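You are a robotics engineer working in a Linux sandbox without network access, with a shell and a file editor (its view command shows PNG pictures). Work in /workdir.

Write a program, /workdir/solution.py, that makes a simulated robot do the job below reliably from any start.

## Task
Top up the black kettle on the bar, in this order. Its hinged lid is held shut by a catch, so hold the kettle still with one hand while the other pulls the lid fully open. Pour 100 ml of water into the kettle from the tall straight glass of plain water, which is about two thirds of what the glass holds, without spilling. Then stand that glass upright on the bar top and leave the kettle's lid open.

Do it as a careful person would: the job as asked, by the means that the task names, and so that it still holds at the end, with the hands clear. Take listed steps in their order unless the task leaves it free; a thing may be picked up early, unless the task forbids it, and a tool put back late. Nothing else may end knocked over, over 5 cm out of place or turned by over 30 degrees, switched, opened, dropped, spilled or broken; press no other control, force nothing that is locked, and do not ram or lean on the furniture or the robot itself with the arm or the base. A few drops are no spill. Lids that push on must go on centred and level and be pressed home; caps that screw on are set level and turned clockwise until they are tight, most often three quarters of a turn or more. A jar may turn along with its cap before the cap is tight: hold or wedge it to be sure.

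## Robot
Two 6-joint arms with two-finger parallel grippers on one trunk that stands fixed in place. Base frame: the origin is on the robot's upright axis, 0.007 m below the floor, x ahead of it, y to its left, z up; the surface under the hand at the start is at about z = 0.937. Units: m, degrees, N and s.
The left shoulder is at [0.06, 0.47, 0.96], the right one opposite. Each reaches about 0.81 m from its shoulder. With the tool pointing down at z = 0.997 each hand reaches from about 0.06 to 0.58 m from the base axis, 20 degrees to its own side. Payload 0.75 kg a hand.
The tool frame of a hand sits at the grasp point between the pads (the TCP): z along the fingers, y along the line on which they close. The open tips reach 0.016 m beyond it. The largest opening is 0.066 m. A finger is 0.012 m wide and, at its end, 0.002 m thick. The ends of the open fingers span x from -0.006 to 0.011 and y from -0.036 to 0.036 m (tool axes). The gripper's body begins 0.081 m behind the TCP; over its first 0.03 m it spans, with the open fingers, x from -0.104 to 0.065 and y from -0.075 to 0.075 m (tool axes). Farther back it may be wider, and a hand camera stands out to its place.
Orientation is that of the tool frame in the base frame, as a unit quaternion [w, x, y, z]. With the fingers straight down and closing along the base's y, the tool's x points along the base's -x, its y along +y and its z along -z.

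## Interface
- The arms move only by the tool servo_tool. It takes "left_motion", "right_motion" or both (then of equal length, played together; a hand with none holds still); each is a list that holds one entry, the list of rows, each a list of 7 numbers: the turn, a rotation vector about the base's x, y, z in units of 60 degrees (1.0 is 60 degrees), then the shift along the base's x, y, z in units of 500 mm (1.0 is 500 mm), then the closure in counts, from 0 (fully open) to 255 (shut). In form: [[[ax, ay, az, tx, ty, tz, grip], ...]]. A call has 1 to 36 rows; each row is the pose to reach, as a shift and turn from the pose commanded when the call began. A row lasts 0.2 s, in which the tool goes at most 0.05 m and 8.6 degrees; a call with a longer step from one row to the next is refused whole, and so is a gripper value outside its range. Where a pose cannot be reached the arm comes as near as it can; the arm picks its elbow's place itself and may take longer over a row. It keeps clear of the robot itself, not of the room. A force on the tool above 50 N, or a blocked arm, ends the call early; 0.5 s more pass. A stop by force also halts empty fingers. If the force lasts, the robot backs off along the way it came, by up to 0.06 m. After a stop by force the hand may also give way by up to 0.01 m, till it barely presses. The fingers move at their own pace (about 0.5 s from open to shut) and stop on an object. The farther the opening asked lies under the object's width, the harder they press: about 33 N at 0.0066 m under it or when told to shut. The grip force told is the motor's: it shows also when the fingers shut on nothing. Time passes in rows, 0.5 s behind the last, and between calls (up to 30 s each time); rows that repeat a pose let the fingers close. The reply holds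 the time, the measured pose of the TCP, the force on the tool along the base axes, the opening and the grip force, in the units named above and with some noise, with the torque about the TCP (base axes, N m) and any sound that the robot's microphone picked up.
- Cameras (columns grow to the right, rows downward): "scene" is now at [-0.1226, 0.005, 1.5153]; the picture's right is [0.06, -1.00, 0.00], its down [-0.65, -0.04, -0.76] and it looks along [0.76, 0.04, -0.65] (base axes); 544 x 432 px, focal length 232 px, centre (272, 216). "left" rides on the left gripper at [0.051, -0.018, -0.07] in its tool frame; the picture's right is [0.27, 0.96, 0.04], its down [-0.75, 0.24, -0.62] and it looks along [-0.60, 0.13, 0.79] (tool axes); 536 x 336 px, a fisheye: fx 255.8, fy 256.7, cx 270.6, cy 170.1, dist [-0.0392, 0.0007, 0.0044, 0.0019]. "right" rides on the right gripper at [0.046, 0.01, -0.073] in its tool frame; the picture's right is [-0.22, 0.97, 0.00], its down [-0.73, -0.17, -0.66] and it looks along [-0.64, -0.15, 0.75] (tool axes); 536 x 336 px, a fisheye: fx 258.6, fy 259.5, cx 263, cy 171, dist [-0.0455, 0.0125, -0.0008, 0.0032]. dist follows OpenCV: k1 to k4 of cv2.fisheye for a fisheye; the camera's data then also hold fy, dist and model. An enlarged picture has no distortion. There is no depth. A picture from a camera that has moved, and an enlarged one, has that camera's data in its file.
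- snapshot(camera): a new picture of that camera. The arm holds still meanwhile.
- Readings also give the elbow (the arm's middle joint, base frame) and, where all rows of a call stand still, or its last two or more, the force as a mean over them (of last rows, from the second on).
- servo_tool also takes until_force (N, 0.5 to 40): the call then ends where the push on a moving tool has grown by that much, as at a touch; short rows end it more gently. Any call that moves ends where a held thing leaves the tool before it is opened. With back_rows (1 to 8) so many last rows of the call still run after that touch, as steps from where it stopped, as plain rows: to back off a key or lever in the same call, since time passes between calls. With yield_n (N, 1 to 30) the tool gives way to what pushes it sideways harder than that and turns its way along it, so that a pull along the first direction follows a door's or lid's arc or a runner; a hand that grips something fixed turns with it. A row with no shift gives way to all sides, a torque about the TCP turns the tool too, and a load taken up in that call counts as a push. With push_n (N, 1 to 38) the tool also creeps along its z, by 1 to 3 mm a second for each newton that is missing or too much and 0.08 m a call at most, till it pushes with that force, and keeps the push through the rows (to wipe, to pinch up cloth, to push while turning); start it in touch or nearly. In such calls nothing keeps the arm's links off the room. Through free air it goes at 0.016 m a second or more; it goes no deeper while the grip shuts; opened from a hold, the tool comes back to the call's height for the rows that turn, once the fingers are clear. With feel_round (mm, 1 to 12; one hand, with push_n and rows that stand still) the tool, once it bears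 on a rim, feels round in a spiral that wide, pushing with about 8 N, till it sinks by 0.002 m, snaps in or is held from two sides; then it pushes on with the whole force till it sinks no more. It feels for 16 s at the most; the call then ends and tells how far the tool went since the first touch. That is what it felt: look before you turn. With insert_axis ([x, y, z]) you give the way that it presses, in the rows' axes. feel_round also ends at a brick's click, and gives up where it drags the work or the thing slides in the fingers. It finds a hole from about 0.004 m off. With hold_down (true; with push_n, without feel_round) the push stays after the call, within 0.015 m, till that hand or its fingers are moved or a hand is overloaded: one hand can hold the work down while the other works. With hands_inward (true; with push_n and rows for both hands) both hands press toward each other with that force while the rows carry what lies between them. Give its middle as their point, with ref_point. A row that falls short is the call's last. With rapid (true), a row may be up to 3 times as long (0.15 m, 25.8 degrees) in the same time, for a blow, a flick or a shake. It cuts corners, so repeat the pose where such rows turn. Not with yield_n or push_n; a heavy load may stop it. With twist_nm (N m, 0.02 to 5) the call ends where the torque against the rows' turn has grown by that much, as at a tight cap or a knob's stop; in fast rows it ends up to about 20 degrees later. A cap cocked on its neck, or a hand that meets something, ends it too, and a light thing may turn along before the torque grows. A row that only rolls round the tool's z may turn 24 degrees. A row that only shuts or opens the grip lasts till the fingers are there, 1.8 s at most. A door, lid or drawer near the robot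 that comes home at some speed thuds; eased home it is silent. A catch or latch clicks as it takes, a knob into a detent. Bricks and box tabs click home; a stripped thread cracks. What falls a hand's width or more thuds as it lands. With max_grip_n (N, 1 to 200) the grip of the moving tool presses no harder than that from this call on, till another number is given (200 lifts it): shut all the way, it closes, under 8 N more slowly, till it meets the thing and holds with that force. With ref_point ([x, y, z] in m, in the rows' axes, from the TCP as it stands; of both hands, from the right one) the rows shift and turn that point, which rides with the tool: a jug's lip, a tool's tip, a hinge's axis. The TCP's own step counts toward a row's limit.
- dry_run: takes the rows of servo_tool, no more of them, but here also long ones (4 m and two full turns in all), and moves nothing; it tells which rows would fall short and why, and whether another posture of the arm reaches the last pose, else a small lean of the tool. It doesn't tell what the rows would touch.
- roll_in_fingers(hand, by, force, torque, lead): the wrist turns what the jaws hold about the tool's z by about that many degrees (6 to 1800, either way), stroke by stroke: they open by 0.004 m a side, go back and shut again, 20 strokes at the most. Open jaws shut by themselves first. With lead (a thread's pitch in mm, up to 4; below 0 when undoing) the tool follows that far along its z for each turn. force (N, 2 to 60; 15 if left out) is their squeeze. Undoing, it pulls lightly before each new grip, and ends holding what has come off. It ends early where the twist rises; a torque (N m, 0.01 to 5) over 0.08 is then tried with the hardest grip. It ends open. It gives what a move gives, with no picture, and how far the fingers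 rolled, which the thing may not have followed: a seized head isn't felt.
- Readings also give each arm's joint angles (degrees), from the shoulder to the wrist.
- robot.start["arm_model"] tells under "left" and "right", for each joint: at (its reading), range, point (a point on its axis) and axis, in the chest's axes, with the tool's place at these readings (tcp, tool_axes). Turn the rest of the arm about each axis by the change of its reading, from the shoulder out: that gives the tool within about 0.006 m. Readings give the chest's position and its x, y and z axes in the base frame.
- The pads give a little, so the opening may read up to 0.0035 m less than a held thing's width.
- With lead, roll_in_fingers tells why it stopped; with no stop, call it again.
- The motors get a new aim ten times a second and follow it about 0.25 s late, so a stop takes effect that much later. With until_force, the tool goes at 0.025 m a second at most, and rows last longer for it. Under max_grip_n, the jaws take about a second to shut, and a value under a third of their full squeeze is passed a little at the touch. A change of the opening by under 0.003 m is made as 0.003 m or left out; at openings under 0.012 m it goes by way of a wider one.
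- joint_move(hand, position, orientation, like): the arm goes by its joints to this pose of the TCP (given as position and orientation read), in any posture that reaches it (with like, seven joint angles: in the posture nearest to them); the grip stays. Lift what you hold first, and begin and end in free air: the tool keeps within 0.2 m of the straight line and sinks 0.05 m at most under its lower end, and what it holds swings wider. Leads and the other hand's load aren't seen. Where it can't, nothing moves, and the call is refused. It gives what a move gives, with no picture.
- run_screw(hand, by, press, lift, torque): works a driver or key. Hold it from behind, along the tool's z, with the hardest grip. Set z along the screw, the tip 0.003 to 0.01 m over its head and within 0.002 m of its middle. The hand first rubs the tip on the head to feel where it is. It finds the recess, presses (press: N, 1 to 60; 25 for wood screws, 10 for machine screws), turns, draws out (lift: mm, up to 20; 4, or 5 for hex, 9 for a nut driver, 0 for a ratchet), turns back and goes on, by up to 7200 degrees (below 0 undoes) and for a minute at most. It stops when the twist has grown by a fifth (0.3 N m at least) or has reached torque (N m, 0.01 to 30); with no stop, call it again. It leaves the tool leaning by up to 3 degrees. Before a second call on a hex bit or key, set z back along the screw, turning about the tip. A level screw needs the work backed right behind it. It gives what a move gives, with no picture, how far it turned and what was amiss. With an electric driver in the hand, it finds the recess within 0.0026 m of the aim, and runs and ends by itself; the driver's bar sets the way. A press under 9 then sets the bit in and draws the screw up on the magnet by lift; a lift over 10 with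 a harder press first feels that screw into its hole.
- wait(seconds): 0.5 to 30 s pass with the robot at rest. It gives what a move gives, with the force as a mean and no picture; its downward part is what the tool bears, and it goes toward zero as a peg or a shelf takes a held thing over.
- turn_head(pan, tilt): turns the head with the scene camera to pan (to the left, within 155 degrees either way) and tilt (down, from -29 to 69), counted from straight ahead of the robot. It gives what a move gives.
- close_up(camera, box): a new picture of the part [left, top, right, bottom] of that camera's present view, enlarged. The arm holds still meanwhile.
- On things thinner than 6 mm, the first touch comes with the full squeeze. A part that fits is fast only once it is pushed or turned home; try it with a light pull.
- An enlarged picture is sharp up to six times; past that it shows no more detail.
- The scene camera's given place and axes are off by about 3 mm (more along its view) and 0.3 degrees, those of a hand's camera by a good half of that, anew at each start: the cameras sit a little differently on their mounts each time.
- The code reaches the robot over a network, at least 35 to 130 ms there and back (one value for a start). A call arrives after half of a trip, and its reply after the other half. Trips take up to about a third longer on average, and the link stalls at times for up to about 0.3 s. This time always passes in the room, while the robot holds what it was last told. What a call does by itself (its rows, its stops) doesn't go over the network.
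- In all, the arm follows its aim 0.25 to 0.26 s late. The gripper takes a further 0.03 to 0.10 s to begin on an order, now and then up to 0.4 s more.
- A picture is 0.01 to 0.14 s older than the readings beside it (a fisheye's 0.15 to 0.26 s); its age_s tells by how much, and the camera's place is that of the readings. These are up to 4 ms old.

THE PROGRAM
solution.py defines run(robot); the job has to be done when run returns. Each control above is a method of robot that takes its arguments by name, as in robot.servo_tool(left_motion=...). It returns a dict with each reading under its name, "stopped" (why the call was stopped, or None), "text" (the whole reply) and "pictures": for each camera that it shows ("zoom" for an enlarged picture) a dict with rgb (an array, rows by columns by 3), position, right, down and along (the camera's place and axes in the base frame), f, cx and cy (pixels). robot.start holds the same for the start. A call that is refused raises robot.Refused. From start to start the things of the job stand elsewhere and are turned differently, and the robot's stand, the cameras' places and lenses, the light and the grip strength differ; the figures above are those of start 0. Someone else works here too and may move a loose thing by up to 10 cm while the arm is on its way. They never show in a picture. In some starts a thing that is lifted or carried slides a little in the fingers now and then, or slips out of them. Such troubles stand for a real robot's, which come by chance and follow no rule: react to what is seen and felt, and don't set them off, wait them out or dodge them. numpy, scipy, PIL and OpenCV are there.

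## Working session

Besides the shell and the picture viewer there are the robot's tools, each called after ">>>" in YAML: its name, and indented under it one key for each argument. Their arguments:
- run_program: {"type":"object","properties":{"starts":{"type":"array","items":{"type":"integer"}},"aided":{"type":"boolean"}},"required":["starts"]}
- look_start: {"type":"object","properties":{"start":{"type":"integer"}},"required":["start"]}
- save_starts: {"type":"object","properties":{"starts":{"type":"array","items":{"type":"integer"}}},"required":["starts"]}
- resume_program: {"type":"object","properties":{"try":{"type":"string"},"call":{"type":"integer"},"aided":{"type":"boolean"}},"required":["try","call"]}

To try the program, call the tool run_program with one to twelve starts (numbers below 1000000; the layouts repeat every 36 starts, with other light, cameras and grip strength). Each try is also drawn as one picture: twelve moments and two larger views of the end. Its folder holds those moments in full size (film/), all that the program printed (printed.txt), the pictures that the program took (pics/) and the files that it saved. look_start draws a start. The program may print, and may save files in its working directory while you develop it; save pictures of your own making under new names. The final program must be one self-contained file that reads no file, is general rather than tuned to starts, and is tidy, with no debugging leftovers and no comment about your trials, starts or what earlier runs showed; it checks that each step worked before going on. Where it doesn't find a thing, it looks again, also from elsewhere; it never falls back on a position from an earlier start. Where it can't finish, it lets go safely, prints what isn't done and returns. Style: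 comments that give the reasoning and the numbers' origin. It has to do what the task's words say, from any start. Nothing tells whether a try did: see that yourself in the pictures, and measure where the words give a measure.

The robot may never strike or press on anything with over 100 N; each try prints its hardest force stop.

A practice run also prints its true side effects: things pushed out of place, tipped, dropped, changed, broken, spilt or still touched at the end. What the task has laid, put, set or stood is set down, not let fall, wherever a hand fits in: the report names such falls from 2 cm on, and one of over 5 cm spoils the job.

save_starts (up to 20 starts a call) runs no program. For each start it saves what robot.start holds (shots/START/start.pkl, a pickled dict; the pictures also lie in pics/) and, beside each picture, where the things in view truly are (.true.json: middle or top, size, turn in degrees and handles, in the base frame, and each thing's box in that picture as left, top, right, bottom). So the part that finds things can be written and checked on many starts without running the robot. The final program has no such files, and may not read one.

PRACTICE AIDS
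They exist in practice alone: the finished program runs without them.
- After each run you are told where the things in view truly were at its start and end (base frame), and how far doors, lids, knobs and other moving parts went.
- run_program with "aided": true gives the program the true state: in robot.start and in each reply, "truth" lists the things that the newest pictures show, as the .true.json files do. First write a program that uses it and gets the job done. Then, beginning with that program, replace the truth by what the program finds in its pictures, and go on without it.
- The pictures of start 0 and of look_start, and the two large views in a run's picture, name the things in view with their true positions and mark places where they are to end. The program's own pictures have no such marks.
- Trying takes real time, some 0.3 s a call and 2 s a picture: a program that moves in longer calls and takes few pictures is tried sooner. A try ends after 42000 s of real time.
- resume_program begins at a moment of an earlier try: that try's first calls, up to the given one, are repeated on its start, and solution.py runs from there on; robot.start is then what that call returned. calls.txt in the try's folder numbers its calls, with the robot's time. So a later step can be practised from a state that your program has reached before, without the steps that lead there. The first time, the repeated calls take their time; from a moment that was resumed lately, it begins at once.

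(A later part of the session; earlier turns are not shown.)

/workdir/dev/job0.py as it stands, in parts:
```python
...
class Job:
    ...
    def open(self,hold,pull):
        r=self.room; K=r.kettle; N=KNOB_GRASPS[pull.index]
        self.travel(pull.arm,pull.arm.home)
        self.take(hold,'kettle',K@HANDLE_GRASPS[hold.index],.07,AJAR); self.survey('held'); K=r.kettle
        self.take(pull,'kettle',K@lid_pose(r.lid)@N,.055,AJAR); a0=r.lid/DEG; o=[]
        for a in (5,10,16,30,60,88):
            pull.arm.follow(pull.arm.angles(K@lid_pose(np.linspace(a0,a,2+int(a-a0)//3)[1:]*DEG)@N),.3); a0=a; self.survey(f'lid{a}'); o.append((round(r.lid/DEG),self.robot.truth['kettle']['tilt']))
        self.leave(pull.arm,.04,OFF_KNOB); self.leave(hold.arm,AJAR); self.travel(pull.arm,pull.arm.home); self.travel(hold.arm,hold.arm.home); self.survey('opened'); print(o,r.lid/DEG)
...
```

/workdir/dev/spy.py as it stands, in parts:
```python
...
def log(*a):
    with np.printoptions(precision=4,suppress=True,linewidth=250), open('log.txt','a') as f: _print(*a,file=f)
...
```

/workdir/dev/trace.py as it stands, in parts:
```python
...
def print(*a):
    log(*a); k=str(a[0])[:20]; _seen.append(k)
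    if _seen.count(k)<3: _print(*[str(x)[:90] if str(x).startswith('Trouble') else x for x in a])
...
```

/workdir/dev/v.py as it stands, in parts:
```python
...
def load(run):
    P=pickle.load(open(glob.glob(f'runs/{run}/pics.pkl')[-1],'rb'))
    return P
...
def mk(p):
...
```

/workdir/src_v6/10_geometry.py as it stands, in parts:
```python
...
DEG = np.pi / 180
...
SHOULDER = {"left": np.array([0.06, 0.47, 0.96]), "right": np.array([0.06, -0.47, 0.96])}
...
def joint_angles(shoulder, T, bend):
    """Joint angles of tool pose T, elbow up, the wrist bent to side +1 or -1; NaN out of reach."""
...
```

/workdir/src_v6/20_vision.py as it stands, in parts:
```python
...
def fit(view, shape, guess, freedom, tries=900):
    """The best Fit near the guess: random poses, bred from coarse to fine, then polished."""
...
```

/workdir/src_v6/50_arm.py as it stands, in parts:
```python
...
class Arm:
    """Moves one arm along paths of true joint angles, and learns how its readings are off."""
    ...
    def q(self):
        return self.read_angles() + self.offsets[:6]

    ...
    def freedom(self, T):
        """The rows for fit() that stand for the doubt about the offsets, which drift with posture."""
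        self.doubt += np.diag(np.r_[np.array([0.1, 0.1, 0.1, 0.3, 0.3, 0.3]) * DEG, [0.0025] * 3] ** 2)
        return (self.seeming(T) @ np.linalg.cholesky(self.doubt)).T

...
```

View /workdir/pics/a.png

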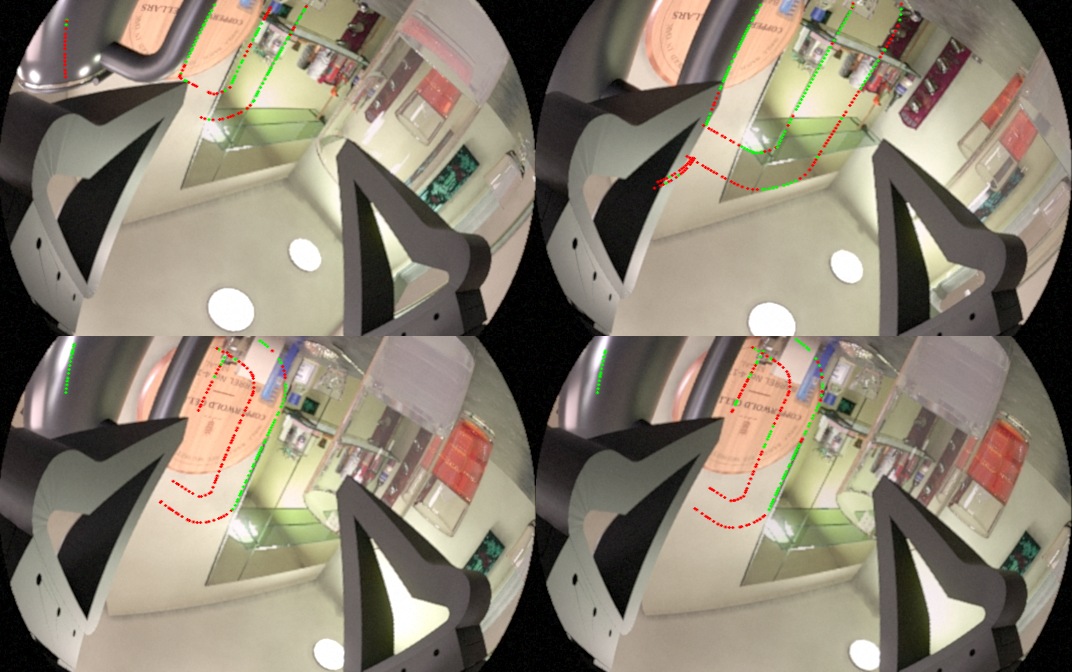

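```bash
cd /workdir && python - <<'E'
import glob,re,numpy as np
R=[];O=[]
for f in sorted(glob.glob('runs/0[456]*/log.txt')):
    s=open(f).read(); last={}
    for m in re.finditer(r'P(\d+) aim kettle \[(.*?)\] (\d+) (\w+) (\w+) \[(.*?)\] \[(.*?)\]',s):
        if m[4]=='True': R.append((int(m[3]),max(eval(m[2])),f[5:-8],int(m[1]))); last[m[5]]=[float(x) for x in (m[6]+' '+m[7]).split()]
    if f[5:8] in('040','041','042','053','068'): O+=last.values()
R.sort(); print(len(R),R[:14]); print(sorted(R,key=lambda r:r[1])[:12]); O=np.array(O); print(len(O),np.sqrt((O**2).mean(0)).round(1),np.abs(O).max(0))
E
cat > dev/a26.py <<'E'
import sys; sys.argv=sys.argv[:1]; __name__='x'; exec(open('dev/v.py').read())
P=load('068_start200')
for i in (8,10,19,28,55):
    p=P[i]; v,sh,r=mk(p); T=r.kettle; side=p['side']; tool=P[i-1]['tools'][side=='right']
    a=Arm.__new__(Arm); a.side=side; a.offsets=np.zeros(9); q=[joint_angles(SHOULDER[side],tool,b) for b in(1,-1)]; q=min(q,key=lambda q:abs(q[3])) if 0 else q[0]
    a.read_angles=lambda:q; a.doubt=np.diag(np.r_[np.array([0.9,0.3,0.3,2.2,2,2.4])*DEG,[0.003]*3]**2); fr=a.freedom(T); out=[]
    for w,n in((.8,900),(1.6,900),(1.6,4000),(2.5,900),(2.5,4000),(3.5,4000),(2.5,12000)):
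        t=time.time(); f=fit(v,sh,T,w*fr,n); out.append(f'{w}/{n}: {f.mark:.2f} {f.support:.0f} {time.time()-t:.1f}s')
    print(i,*out,sep=' | ')
E
python dev/a26.py
```

```text
465 [(37, 0.52, '068_start200', 8), (43, 0.92, '068_start200', 91), (44, 0.52, '068_start200', 10), (50, 0.53, '042_start162', 21), (54, 0.54, '042_start162', 37), (55, 0.54, '042_start162', 29), (57, 0.56, '042_start162', 63), (57, 0.62, '041_start134', 19), (63, 0.6, '043_start162', 30), (63, 0.61, '068_start202', 110), (64, 0.62, '054_start147', 29), (65, 0.63, '042_start162', 45), (66, 0.62, '068_start202', 82), (66, 0.63, '068_start202', 95)]
[(37, 0.52, '068_start200', 8), (44, 0.52, '068_start200', 10), (50, 0.53, '042_start162', 21), (54, 0.54, '042_start162', 37), (55, 0.54, '042_start162', 29), (114, 0.55, '042_start166', 60), (57, 0.56, '042_start162', 63), (121, 0.58, '042_start166', 59), (84, 0.59, '041_start142', 17), (63, 0.6, '043_start162', 30), (63, 0.61, '068_start202', 110), (120, 0.61, '053_start151', 8)]
52 [0.7 0.2 0.2 2.3 1.2 2.2 4.7 3.6 3.3] [ 1.6  0.6  0.5  6.3  4.6  5.4 17.4 13.1  9. ]
8 | 0.8/900: 0.51 37 0.5s | 1.6/900: 0.77 42 0.5s | 1.6/4000: 0.77 42 0.7s | 2.5/900: 0.77 41 0.5s | 2.5/4000: 0.77 42 0.7s | 3.5/4000: 0.77 41 0.8s | 2.5/12000: 0.76 42 1.4s
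10 | 0.8/900: 0.57 37 0.5s | 1.6/900: 0.79 41 0.5s | 1.6/4000: 0.77 39 0.8s | 2.5/900: 0.83 42 0.4s | 2.5/4000: 0.78 40 0.7s | 3.5/4000: 0.85 42 0.7s | 2.5/12000: 0.79 40 1.6s
19 | 0.8/900: 0.38 20 0.5s | 1.6/900: 0.89 40 0.5s | 1.6/4000: 0.91 46 0.8s | 2.5/900: 0.92 43 0.5s | 2.5/4000: 0.92 45 0.8s | 3.5/4000: 0.93 43 0.8s | 2.5/12000: 0.92 45 1.7s
28 | 0.8/900: 0.56 28 0.5s | 1.6/900: 0.91 45 0.5s | 1.6/4000: 0.92 43 0.8s | 2.5/900: 0.93 44 0.5s | 2.5/4000: 0.92 42 0.8s | 3.5/4000: 0.84 35 0.8s | 2.5/12000: 0.92 43 1.7s
55 | 0.8/900: 0.55 29 0.5s | 1.6/900: 0.91 43 0.5s | 1.6/4000: 0.77 33 0.8s | 2.5/900: 0.92 42 0.5s | 2.5/4000: 0.77 35 0.8s | 3.5/4000: 0.69 32 0.7s | 2.5/12000: 0.92 44 1.6s
```

```bash
cd /workdir; cat dev/e2.py; for f in runs/04[0-2]_*/log.txt runs/05[3-5]_*/log.txt runs/068_start20*/log.txt; do echo -n "${f:5:3}/${f:14:3} "; grep "OPEN\|CATCH\|SWING\|Trouble" $f | awk '/OPEN/{printf " %s",$5; l=""} /CATCH/{l=$2} /SWING|Trouble/{if(l)printf ":%s%s",l,substr($1,1,1); l=""}'; echo -n ";  "; done; echo; python - <<'E'
import glob,re,numpy as np
R=[]
for f in sorted(glob.glob('runs/0[3456]*/log.txt')):
    for m in re.finditer(r'P(\d+) aim glass \[(.*?)\] (\d+) (\w+)',open(f).read()): R.append((int(m[3]),max(eval(m[2])),f[5:-8],m[4]))
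print(len(R),sorted(R)[:6])
E
grep -n -m3 "OPEN\|CATCH 6" runs/068_start168/log.txt; sed -n 40,48p runs/068_start168/calls.txt | tr '\n' ';'; for r in runs/04[4-9]_* runs/05[0-2]_*; do echo -n "$r "; head -1 $r/calls.txt; done
```

```text
"""e2.py run: resume program from both-hands grasp of the first opening; prints call number"""
import pickle,sys,glob,re,numpy as np
D={}
for run in sys.argv[1:]:
    M=pickle.load(open(f'runs/{run}/moves.pkl','rb')); aim={}; cl={}
    for side,q,aims,load,c,F in M:
        aim[side]=aims[-1].tolist(); cl[side]=c
        if cl.get('left')==255 and cl.get('right')==255: break
    L=open(f'runs/{run}/log.txt').read().split('CATCH')[0]
    t=re.findall(r'#\d+ \w t(\S+)',L)[-3]; call=[l.split()[0] for l in open(f'runs/{run}/calls.txt') if l.split()[1]==t]
    off={s:(np.r_[np.array(a.split(),float)*np.pi/180,np.array(b.split(),float)/1e3]).tolist() for s,a,b in re.findall(r'True (\w+) \[(.*?)\] \[(.*?)\]',L)}
    i=int(re.findall(r'P(\d+) aim',L)[-1]); r=pickle.load(open(f'runs/{run}/pics.pkl','rb'))[i]['room']
    h,p=map(int,re.findall(r'OPEN.*\((\d+),(\d+),z',L)[-1])
    D[run]=(q.tolist(),aim,off,{k:r[k].tolist() for k in('bar','kettle','glass','kettle_home')},side,h,p); print(run,call)
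s=''.join(open(f).read() for f in sorted(glob.glob('src/*.py'))+['dev/spy.py','dev/trace.py'])
s+=f'''
def run(robot):
    global S,J
    S=Spy(_Start(robot)); J=Job(S)
    q,aim,off,r,side,h,p=min({D}.values(),key=lambda d:norm(J.arms[d[4]=='right'].read_angles()-d[0]))
    for a in J.arms: a.aim=np.array(aim[a.side]); a.closure=255; a.offsets=np.array(off[a.side])
    for k in r: setattr(J.room,k,np.array(r[k]))
    opener,holder=J.arms[::1 if side=='left' else -1]; J.take=lambda *a:0
    G=[aimed(KNOB,h,p)@shift(z=-.002)]*4
    try: J.open_lid(Way(0,holder,0,0,G,0),Way(0,opener,0,0,G,0)); J.engaged=[(holder,AJAR,BACK),(opener,AJAR,OFF_KNOB)]; J.clear_hands()
    except Trouble as e: print(e)
    _print(*[l.strip()[6:] if l[0]=='C' else l[-14:].strip() for l in open('log.txt') if l.startswith(('CATCH','SWING'))],sep=' | ')
'''
open('solution.py','w').write(s)
040/114  (96,16,z0.23):9S;  040/124  (114,16,z0.23):12S;  040/127  (114,16,z0.23):30S;  040/2/l  (240,22,z0.23):12S;  041/134  (120,22,z0.23):27S;  041/135  (114,22,z0.23):21S;  041/136  (102,16,z0.23):12S;  041/137  (240,22,z0.23):18S;  041/139  (108,16,z0.23):9S;  041/140  (96,16,z0.23):18S (96,16,z0.23):9S;  041/142  (246,16,z0.23):30S;  042/140  (96,16,z0.23):12S;  042/149  (246,22,z0.23):9S;  042/153  (276,16,z0.23):15S;  042/159  (240,22,z0.23):15S;  042/162  (240,22,z0.23):15T (240,22,z0.23):12T (240,22,z0.23):12T (240,22,z0.23):12T (240,22,z0.23):18S (240,22,z0.23):6S;  042/166  (252,22,z0.23):9S;  042/168  (282,22,z0.23):15S;  053/147  (120,22,z0.23):9S;  053/151  (240,22,z0.23):18S;  053/163  (90,16,z0.23):9S;  053/170  (114,22,z0.23):18S;  054/147  (240,30,z0.23) (240,30,z0.23):9S;  054/163  (120,22,z0.23):9S;  054/170  (96,16,z0.23):15S;  054/26/  (120,22,z0.23):15S;  055/147  (120,22,z0.23) (120,22,z0.23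):9S;  055/163  (96,16,z0.23) (102,16,z0.23):9S;  055/170  (90,16,z0.23):15S;  055/30/  (264,16,z0.23):15S;  068/200  (258,16,z0.23):15S (246,16,z0.23):15S;  068/201  (90,16,z0.23):12S;  068/202  (240,22,z0.23):9S;  
178 [(60, 0.55, '042_start166', 'True'), (64, 0.55, '061_start163', 'True'), (64, 0.59, '032_start2', 'True'), (65, 0.58, '037_start2', 'True'), (65, 0.61, '038_start112', 'True'), (66, 0.55, '041_start142', 'True')]
16:OPEN left (180,12,z0.08) 1.04 (282,22,z0.23) 0.88
46:CATCH 6 0 14 0 0.1
109:OPEN left (180,12,z0.08) 1.04 (264,22,z0.23) 0.89
40 95.8 s wait;41 95.8 s snapshot;42 101.0 s servo_tool;43 102.0 s servo_tool;44 103.8 s servo_tool;45 105.5 s servo_tool;46 106.9 s servo_tool;47 108.3 s servo_tool;48 109.7 s servo_tool;runs/044_start162 1 3.2 s servo_tool
runs/045_start162 1 3.2 s servo_tool
runs/046_start162 1 3.2 s servo_tool
runs/047_start127 1 3.1 s servo_tool
runs/048_start134 1 3.2 s servo_tool
runs/049_start122 1 3.1 s servo_tool
runs/050_start142 1 3.2 s servo_tool
runs/051_start122 1 3.1 s servo_tool
runs/052_start162 1 3.2 s servo_tool
```

```bash
cd /workdir && wc src/*.py
```

```text
  219  1373  8924 src/10_geometry.py
  220  1343 10555 src/20_vision.py
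  110   640  4946 src/30_kettle.py
   64   392  2920 src/40_glass.py
  220  1359 11008 src/50_arm.py
  146   890  6740 src/60_room.py
  108   825  6067 src/65_find.py
  277  2221 15722 src/70_plans.py
  180  1110  9101 src/80_eyes.py
  354  2011 17465 src/90_job.py
 1898 12164 93448 total
```

```bash
cd /workdir && sed -n 1,330p src/90_job.py
```

```text
# ---------------------------------------------------------------- the job
WANTED = 100  # ml
NEAR_ENOUGH = 5  # ml, what the level can be read to; twice as much is worth taking the glass again
ML_PER_M = 2600  # the glass's inner section, of radius 28.8 mm
DRY_TILT = 55 * DEG  # nothing runs out yet
SAFE_DROP = 1.5 * DEG  # if the kettle drops back onto its foot by 2 degrees, its lid falls shut
BACK = (shift(z=-0.1),)


def tilt_for(level):
    """The tilt that leaves this level in the glass: 76.8 degrees for 50 mm, and 3.4 mm a degree."""
    return (76.8 + (0.05 - level) / 0.0034) * DEG


class Job:
    """Looks at the bar, does the next step that is due, clears the hands, and looks again. So
    each step is checked by the next look, and what went wrong is due once more."""

    def __init__(self, robot):
        self.robot, self.room, readings = robot, Room(), dict(robot.start)
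        self.arms = left, right = [Arm(robot, readings, side) for side in SHOULDER]
        left.other, right.other = right, left
        self.eyes = Eyes(robot, self.room, self.arms)
        self.engaged = []  # for each hand at a thing: its arm, its opening and its steps back
        self.first_level = None  # of the water, when the glass was first lifted
        self.untouched = None  # the kettle's pose at the last survey, till a hand takes it

    @property
    def poured(self):
        return ML_PER_M * (self.first_level - self.room.level) if self.first_level else 0.0

    def work(self):
        """Go on till no step is due or patience runs out, and say what has come of it."""
        patience = 40  # a job takes 3 to 10 steps; when it runs out, the hands still get clear
        while patience > -10:
            try:
                if self.room.bar is None:
                    self.eyes.find_bar()
                self.clear_hands()
                self.survey()
                if patience <= 0 or not self.advance():
                    break
                patience -= 1
            except (Trouble, self.robot.Refused) as trouble:
                print(f"Trouble: {trouble}")
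                patience -= 3
        self.report()

    def advance(self):
        """Do the next step; returns False where none is left."""
        room, arms = self.room, self.arms
        if room.lid < FULLY_OPEN:
            plan = plan_opening(room, arms, 0.45)
            if plan:
                self.open_lid(*plan)
            elif ways(room, "kettle", arms, *HANDLE_GRASPS[room.lid]):
                self.move_kettle(plan_move(room, arms, lambda there: plan_opening(there, arms, 0.7)))
            else:
                self.move_kettle(plan_spin(room, arms), OFF_KNOB)
        elif self.poured < WANTED - 2 * NEAR_ENOUGH:
            way, liftable = plan_filling(room, arms, 0.35) or (None, False)
            if liftable:
                self.fill(way)
            elif way:
                self.lead(way, "glass", BACK)
            else:
                self.move_kettle(plan_move(room, arms, lambda there: plan_filling(there, arms, 0.65)))
        else:
            astray = room.astray(room.kettle)
            way = astray > 0.55 and plan_move(
                room, arms, lambda there: room.astray(there.kettle) < min(0.85, astray - 0.15))
            if not way and astray < 0.9:
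                return False
            self.move_kettle(way)
        return True

    def report(self):
        room = self.room
        undone = [text for text, done in (
            ("the lid is not open", room.lid == FULLY_OPEN),
            (f"{self.poured:.0f} ml are poured, not {WANTED}", abs(self.poured - WANTED) < 15),
            ("the glass is not seen to stand on the bar", room.glass is not None and not room.carried),
            ("the kettle is not in its place", room.kettle is not None and room.astray(room.kettle) < 1),
        ) if not done]
        print(f"Not done: {'; '.join(undone)}." if undone else f"Done: about {self.poured:.0f} ml poured.")

    def survey(self):
        """Find kettle and glass. The kettle's home is where it first stood or someone else put it."""
        room, before = self.room, self.untouched
        self.locate("kettle")
        if room.kettle_home is None:
            room.kettle_home = room.kettle
        elif before is not None and norm(place(room.kettle) - place(before)) > 0.015:
            room.kettle_home = room.kettle @ inverse(before) @ room.kettle_home
        self.untouched = room.kettle
        self.locate("glass")

    def locate(self, thing):
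        """Look where the thing was, then all over the bar, then from either side with the hands."""
        room, eyes, last = self.room, self.eyes, getattr(self.room, thing)
        if last is not None and (eyes.share_shown(eyes.scene, thing, last) <= IN_VIEW and thing == "glass"
                                 or eyes.shows_at(thing, last)):
            return
        if thing == "glass":
            room.glass = None
        if eyes.search(thing):
            return
        for arm in self.arms:
            self.travel(arm, arm.angles(lookout(room, arm)))
            found = eyes.search_from(arm, thing)
            self.travel(arm, arm.rest)
            if found:
                return
        raise Trouble(f"the {thing} is not to be seen")

    def travel(self, arm, goal, watched=()):
        """Go to these joint angles past all things, with a held glass no more than 42 degrees over.
        Someone may move a thing by 10 cm, so a watched one gets a look before the arm is that near."""
        still = arm.other.balls(arm.other.q)

        def clearance(q):
            balls = arm.balls(q)
            spare = np.minimum(self.room.clearance(balls), apart(balls, still))
            if arm.load is None:
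                return spare
            upright = tilt_of(tool_pose(arm.side, q) @ arm.load) < 42 * DEG
            borne = burden(q) < max(arm.strength, burden(arm.q), burden(goal)) + 0.03
            return np.where(upright & borne, spare, -1)

        if not arm.aim_known:
            arm.jump(arm.aim)
        path, speed, done = route(arm, goal, clearance), 1.0 if arm.load is None else 0.5, 0
        centres, radii = arm.balls(path)
        stops = [np.argmax((self.room.to_thing(thing, centres) - radii).min(1) < 0.1) for thing in watched]
        for stop, thing in sorted(zip(stops, watched)):
            if stop:
                arm.follow(path[done:stop], speed)
                self.eyes.check(thing)
                done = stop
        arm.follow(path[done:], speed)

    def take(self, way, thing, steps_back):
        """Come in with two looks on the way, and shut the fingers on the thing."""
        arm, (opening, width) = way.arm, (WIDE, GLASS_GAP) if thing == "glass" else (AJAR, 0.019)

        def aimed_poses():
            self.eyes.check(thing)
            if not self.eyes.aim_at(arm, thing):
                self.eyes.miss(thing)
            return getattr(self.room, thing) @ way.poses

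        self.travel(arm, way.q[0], self.room.things)
        self.eyes.check("kettle" if thing == "glass" else "glass")
        arm.glide_to(aimed_poses()[1])
        self.engaged.append((arm, opening, steps_back))
        _, near, _, grasp = aimed_poses()[:4]
        if thing == "kettle":
            self.untouched = None
        arm.grip(opening)
        within = np.array([0.002, 0.002, 0.002] if steps_back is OFF_KNOB else [0.004, 0.001, 0.004])
        arm.settle(near @ shift(z=0.01), within * [1, 1, 2])
        arm.glide_to(grasp, 0.3)
        arm.settle(grasp, within)
        arm.grip(0)
        if abs(arm.gap - width) > 0.008:
            raise Trouble(f"the {arm.side} fingers shut to {1000 * arm.gap:.0f} mm at the {thing}")

    def clear_hands(self):
        """Set down what is carried, let go, the hand that came last first, and draw back."""
        while self.engaged:
            arm, opening, steps_back = self.engaged[-1]
            if arm.load is not None and arm.gap < GLASS_GAP / 2:  # it has slipped out, so it is below
                self.room.glass = standing(arm.tool @ arm.load, self.room.glass[2, 3])
            elif arm.load is not None:
                try:
                    self.set_down(arm, place(self.room.glass))
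                except Trouble:  # even a stalled arm can still go down
                    self.set_down(arm, place(arm.tool @ arm.load))
            arm.load, self.room.carried = None, False
            self.engaged.pop()
            arm.grip(opening)
            for T in arm.tool @ steps_back:
                arm.glide_to(T, 0.3)
        for arm in self.arms:
            if arm.closure:
                arm.grip(WIDE)
            if sweep(arm.q - arm.rest) > 0.04:
                self.travel(arm, arm.rest)

    def move_kettle(self, way, steps_back=BACK):
        """Slide the kettle along a way. Where there is none, more room may give one."""
        if way:
            return self.lead(way, "kettle", steps_back)
        between = norm(place(self.room.glass) - place(self.room.kettle))
        way = between < 0.4 and plan_draw(self.room, self.arms, between + 0.12)
        if not way:
            raise Trouble("the hands cannot bring the kettle to where it is needed")
        return self.lead(way, "glass", BACK)

    def lead(self, way, thing, steps_back):
        """Slide a thing over the bar along a way, as long as it follows the hand to 20 degrees.
        The hand bears down a little, since 4 N upward tip the kettle."""
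        self.take(way, thing, steps_back)
        room, arm, start = self.room, way.arm, getattr(self.room, thing)
        hold = inverse(start) @ arm.tool
        tools = start @ shift(z=-0.003) @ way.poses[3:-2] @ inverse(way.poses[3]) @ hold
        for pair in zip(tools, tools[1:]):
            in_tool = inverse(arm.tool) @ getattr(room, thing)
            arm.glide_through(pair, 0.15 if thing == "glass" else 0.3)
            setattr(room, thing, standing(arm.tool @ in_tool, start[2, 3]))
            if thing == "kettle":
                room.kettle = standing(self.eyes.held_kettle(arm), start[2, 3])
                if abs(rotvec(room.kettle @ hold @ inverse(arm.tool))[2]) > 20 * DEG:
                    break
        else:
            arm.settle(tools[-1], np.array([0.02, 0.005, 0.005]))
        arm.glide_to(shift(z=tools[-1, 2, 3] - arm.tool[2, 3]) @ arm.tool, 0.1)
        if thing == "kettle":
            self.right_kettle(arm)

    def right_kettle(self, arm):
        """If the hand holds the kettle tipped, ease it back round the edge of its foot."""
        for _ in range(3):
            seen = self.eyes.held_kettle(arm)
            if tilt_of(seen) < SAFE_DROP:
                break
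            way = unit(seen[:3, 2] * [1, 1, 0])
            edge = pose(at=place(seen) + BODY[1][0] * way)
            back = edge @ turn(np.cross(way, Z), tilt_of(seen)) @ inverse(edge)
            arm.glide_to(shift(z=-0.002) @ back @ arm.tool, 0.1)

    def open_lid(self, hold, pull):
        """Swing the lid to its stop, and ease back till the hand no longer tips the kettle by it."""
        self.take(hold, "kettle", BACK)
        self.take(pull, "kettle", OFF_KNOB)
        angle = self.free_catch(hold.arm, pull.arm)
        self.room.lid = FULLY_OPEN  # so the hands go round it, till the next look tells
        for end in OVERPULL - np.array([0, 3, 6]) * DEG:
            swing = lid_pose(np.linspace(angle, end, 2 + int(abs(end - angle) / (2 * DEG)))[1:])
            pull.arm.glide_through([pull.arm.tool, *self.room.kettle @ swing @ pull.poses[3]], 0.3)
            angle = end
            if not pull.arm.wound_up and tilt_of(self.eyes.held_kettle(hold.arm)) < 1.3 * SAFE_DROP:
                break

    def free_catch(self, holder, opener):
        """A stiff catch holds more than the kettle weighs, and a pull on the lid's arc would tip
        the kettle. So the hands strain against each other: the knob up and forward, the handle
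        back and down. Pulled much harder than 12 N, the pads slide off the knob; so they roll
        toward the hinge instead, which wedges the knob and prises the lid up. Returns its angle."""
        easy, held, shut = holder.aim, holder.tool, opener.tool
        back, hinge = self.room.kettle[:3, :2].T
        for effort in range(6, 43, 3):  # newtons, and beyond the pull's limit degrees
            pull, brace = min(effort, 12), min(effort, 27)
            holder.strain(held, brace * (0.4 * back - 0.3 * Z))
            rolled = pose(turn(hinge, (effort - pull) * DEG)[:3, :3] @ shut[:3, :3], place(shut))
            opener.strain(rolled, pull * Z - 0.4 * brace * back)
            risen = opener.tool[2, 3] - shut[2, 3]
            if risen > min(0.0004 * effort, 0.008):  # more than pads and kettle give
                holder.ease_to(easy)
                return risen / norm(KNOB - HINGE)
        opener.ease_to(opener.read_angles())
        holder.ease_to(easy)
        raise Trouble("the lid's catch does not give")

    def lift(self, arm):
        """Raise the glass straight toward the 14 cm from which it is poured, as far as the arm
        can bear it. It stays upright, so if it slips it lands on its foot."""
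        grasp = arm.tool
        arm.glide_to(shift(z=0.025) @ grasp, 0.2)
        if arm.stalled:
            arm.strength = 0.95 * burden(arm.q)
            arm.glide_to(shift(z=-0.003) @ grasp, 0.1)
            arm.load = None
            raise Trouble(f"the {arm.side} arm cannot lift the glass this far out")
        arm.glide_to(LIFT @ grasp, 0.2)
        self.eyes.check_load(arm)
        for height in (0.075, 0.11, 0.14):
            q = arm.angles(glide(arm.tool, shift(z=height) @ grasp))
            if (leeway(q).min() < 4 * DEG or burden(q).max() > arm.strength + 0.01
                    or self.room.clearance(arm.balls(q)).min() < 0.012):
                break
            arm.follow(q, 0.3)
            self.eyes.check_load(arm)

    def fill(self, way):
        """Take the glass, lift it, bring it beside the kettle and pour; clear_hands() stands it back."""
        room, arm = self.room, way.arm
        self.take(way, "glass", BACK)
        heading = turn(Z, bearing(way.poses[3][:3, 2]))
        arm.load, room.glass, room.carried = inverse(way.poses[3]) @ heading, room.glass @ heading, True
        self.lift(arm)
        poses, costs, styles = pour_styles(arm.load)
        for pour in ways(room, "kettle", [arm], poses, costs, laden=5):
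            self.travel(arm, pour.q[0], room.things)
            return self.pour(arm, styles[pour.index])
        raise Trouble("the glass cannot be tipped over the kettle as it sits in the hand")

    def pour(self, arm, style):
        """Pour about half, read the level, and pour the rest at the tilt that this has taught."""
        def tip(end, step):
            start = tilt_of(arm.tool @ arm.load)
            tilts = np.linspace(start, end, 2 + int(abs(end - start) / step))[1:]
            tools = self.room.kettle @ tipped(*style, tilts) @ inverse(arm.load)
            arm.follow(arm.angles(tools), 0.5)
            arm.settle(tools[-1], 0.006)

        # The level is known from the standing glass, so it tells how deep the glass hangs.
        self.first_level = self.first_level or self.room.level
        seeming_level = self.eyes.gauge(arm)
        arm.load = arm.load @ shift(z=seeming_level - self.room.level)
        extra = 0.0
        for aim in (55, WANTED, WANTED, WANTED):
            if self.poured < aim - NEAR_ENOUGH:
                self.eyes.check("kettle")
                level = self.first_level - aim / ML_PER_M
                tilt = min(tilt_for(level) + extra, MOST_TILT)
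                try:
                    tip(DRY_TILT, 3 * DEG)
                    self.eyes.check_load(arm)
                    tip(tilt, 1 * DEG)
                    self.room.level = level
                    arm.wait(4)  # till the stream has dried up
                finally:
                    tip(LEAST_TILT, 3 * DEG)
                self.room.level = self.eyes.gauge(arm)
                extra += 0.6 * (tilt_for(level) - tilt_for(self.room.level))  # part of a miss is noise

    def set_down(self, arm, around):
        """Stand the glass at this place of the bar, or else as near to it as there is room."""
        room, (x, y) = self.room, grid(*[np.arange(-5, 6) * 0.03] * 2)
```

```bash
cd /workdir && sed -n 330,360p src/90_job.py; cat src/60_room.py
```

```text
        room, (x, y) = self.room, grid(*[np.arange(-5, 6) * 0.03] * 2)
        for spot in shift(around[0] + x, around[1] + y, room.glass[2, 3])[np.argsort(np.hypot(x, y))]:
            there = room.but(glass=spot @ pose(room.glass[:3, :3]))
            clear = room.clearance(glass_balls(LIFT @ spot)) > 0.012 and from_edge(room, spot).min() > 0.05
            found = clear and glass_ways(there, arm, arm.load)
            if found:
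                break
        else:
            raise Trouble("there is no room to stand the glass")
        self.travel(arm, found[0].q[-1])
        with suppress(Trouble):
            self.eyes.check_load(arm)
        room.glass = there.glass @ turn(Z, bearing(found[0].poses[3][:3, 2]))
        tool = room.glass @ inverse(arm.load)
        # The arm is soft, a third of a newton a millimetre, so it can feel its way down.
        steps = [arm.tool, *shift(z=np.arange(0.018, room.bar[2, 3] - tool[2, 3] - 0.02, -0.007)) @ tool]
        for pair in zip(steps, steps[1:]):
            arm.glide_through(pair, 0.12)
            if arm.propped:
                return
        raise Trouble("the glass does not come to stand")


def run(robot):
    Job(robot).work()
# ---------------------------------------------------------------- the room, and ways through it
BAR_HALF = np.array([0.3725, 0.605])  # half the bar top's depth and width
DICE = np.random.default_rng(0)


class Room:
    """What is known to stand where. The bar's frame lies in the middle of its top."""

    def __init__(self):
        self.bar = self.kettle = self.kettle_home = self.glass = None
        self.lid, self.level = 0.0, USUAL_LEVEL
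        self.carried = False  # while the glass is, self.glass tells where it stood

    def to_fixtures(self, points):
        """The distance to the bar top and to the zones where the bar's other things are kept."""
        x, y, z = np.moveaxis(carry(inverse(self.bar), points), -1, 0)
        glasses = z - 0.16  # till it is found, the water glass may stand anywhere
        if self.glass is not None:  # the others stand at the back, and not close to it
            glasses = np.maximum(to_corner(0.08 - x, glasses),
                                 0.085 - norm((points - place(self.glass))[..., :2]))
        flasks = np.maximum(to_corner(0.02 - x, y + 0.32), z - 0.25)
        return np.min([z, glasses, flasks, 0.25 - x, to_corner(0.13 - x, 0.45 - y),
                       to_corner(-0.13 - x, y + 0.56)], 0)

    @property
    def things(self):
        """The names of the loose things that are known to stand on the bar."""
        names = ["kettle"] if self.carried else ["kettle", "glass"]
        return [name for name in names if getattr(self, name) is not None]

    def to_thing(self, thing, points):
        p = carry(inverse(getattr(self, thing)), points)
        return to_glass(p) if thing == "glass" else np.minimum(to_kettle(p, self.lid), to_switch(p))

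    def distance(self, points, without=None):
        """The distance to the nearest obstacle, leaving out the thing that is named."""
        others = [self.to_thing(thing, points) for thing in self.things if thing != without]
        return np.min([self.to_fixtures(points), *others], 0)

    def clearance(self, balls, without=None):
        return (self.distance(balls[0], without) - balls[1]).min(-1)

    def astray(self, kettles):
        """How far these poses are from the kettle's home; 1 is the task's 5 cm or 30 degrees."""
        change, spots = inverse(self.kettle_home) @ kettles, [(0, 0, 0), (0.031, 0, 0)]  # axis, middle
        return np.maximum(norm(carry(change, spots) - spots).max(-1) / 0.05,
                          np.abs(bearing(change[..., :3, 0])) / (30 * DEG))

    def but(self, **changes):
        other = Room()
        vars(other).update(vars(self), **changes)
        return other


def apart(moving, still):
    """The least distance between two sets of balls."""
    return (norm(moving[0][..., None, :] - still[0]) - still[1] - moving[1][:, None]).min((-1, -2))


def glass_balls(T):
    """Balls that cover the glass at pose T: a row along it, and its two edges."""
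    edges = lathe(np.array([(0.027, 0.003), (0.029, GLASS_HEIGHT - 0.003)]), 12).reshape(-1, 3)
    row = np.linspace(0.02, GLASS_HEIGHT - 0.02, 8)[:, None] * Z
    return carry(T, np.r_[row, edges]), np.r_[np.full(8, 0.032), np.full(len(edges), 0.004)]


def joint_line(a, b):
    """Joint angles from a (left out) to b. The wrist goes through straight on its own."""
    if a[4] * b[4] < 0:
        flip = np.tile(a + (b - a) * a[4] / (a[4] - b[4]), (3, 1))
        flip[:, 4] = np.sign([a[4], 0, b[4]]) * 12 * DEG
        return np.r_[joint_line(a, flip[0]), flip[1:], joint_line(flip[2], b)]
    return np.linspace(a, b, 2 + int(sweep(b - a) / 0.02))[1:]


def sweep(change):
    """About how far a change of joint angles moves the hand: each joint's lever (m)."""
    return norm(change * [0.6, 0.6, 0.45, 0.15, 0.2, 0.1])


def chain_to(node, previous):
    """The nodes on the way to this one, from dijkstra's table of predecessors."""
    return chain_to(previous[node], previous) + [node] if node >= 0 else []


def waypoints(arm, ends, count=500):
    """Random joint angles with the hand about as at either end: above the way between them, or
    nearer to the shoulder."""
    tools, like = tool_pose(arm.side, ends), DICE.integers(2, size=count)
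    spots = DICE.dirichlet([0.5, 0.5], count) @ place(tools) + DICE.normal(0.09 * Z, 0.09, (count, 3))
    spots += DICE.uniform(0, 0.35, (count, 1)) * (SHOULDER[arm.side] - spots) * [1, 1, 0]
    poses = twist(np.c_[spots, DICE.normal(0, [0.25, 0.25, 0.6], (count, 3))]) @ pose(tools[like, :3, :3])
    q = arm.angles(poses, np.sign(ends[like, 4]))
    return q[leeway(q) > 4 * DEG]


def join(ends, targets, reach):
    """Grow a tree from either end toward the targets and toward the other tree till they meet
    (RRT-Connect). Returns the corners of the way, or None."""
    trees, parents = [[end] for end in ends], [[-1], [-1]]

    def grow(k, target):
        nearest = np.argmin(sweep(trees[k] - target))
        trees[k].append(reach(trees[k][nearest], target))
        parents[k].append(nearest)
        return trees[k][-1]

    for turn_of, target in zip(cycle((0, 1)), [ends[1], *targets]):
        tip = grow(turn_of, target)
        if np.array_equal(grow(1 - turn_of, tip), tip):
            out, back = ([tree[i] for i in chain_to(len(tree) - 1, up)] for tree, up in zip(trees, parents))
            return out + back[-2::-1]
    return None


def route(arm, goal, clearance):
    """Joint angles on a free way to the goal.

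    If it can, it keeps 3.5 cm clear, which covers a hand that is off by 6 degrees; near its
    ends it is content with what there is.
    """
    ends = np.array([arm.q, goal])
    at_ends = np.maximum(clearance(ends), [-np.inf, 0.004])

    def reach(a, b):  # how far the straight way is free; it cannot end at a straight wrist
        q = joint_line(a, b)
        wanted = np.minimum(margin, (at_ends - 0.004 + 0.1 * sweep(q[:, None] - ends)).min(1))
        free = np.logical_and.accumulate(clearance(q) > wanted)
        return b if free[-1] else np.r_[[a], q[free & (np.abs(q[:, 4]) > 10 * DEG)]][-1]

    for margin in (0.035, 0.025, 0.015):
        corners = join(ends, waypoints(arm, ends), reach)
        if corners:
            break
    else:
        raise Trouble(f"the {arm.side} arm has no free way")
    path = np.concatenate([ends[:1], *map(joint_line, corners, corners[1:])])
    for shares in DICE.beta(0.6, 0.6, (40, 2)):  # short cuts
        i, k = (np.sort(shares) * (len(path) - 1)).round().astype(int)
        a, b = path[i], path[k]
        gain = sweep(np.diff(path[i:k + 1], axis=0)).sum() - sweep(b - a)
        if gain > 0.01 and a[4] * b[4] and np.array_equal(reach(a, b), b):
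            path = np.r_[path[:i + 1], joint_line(a, b), path[k + 1:]]
    return path[1:]
```

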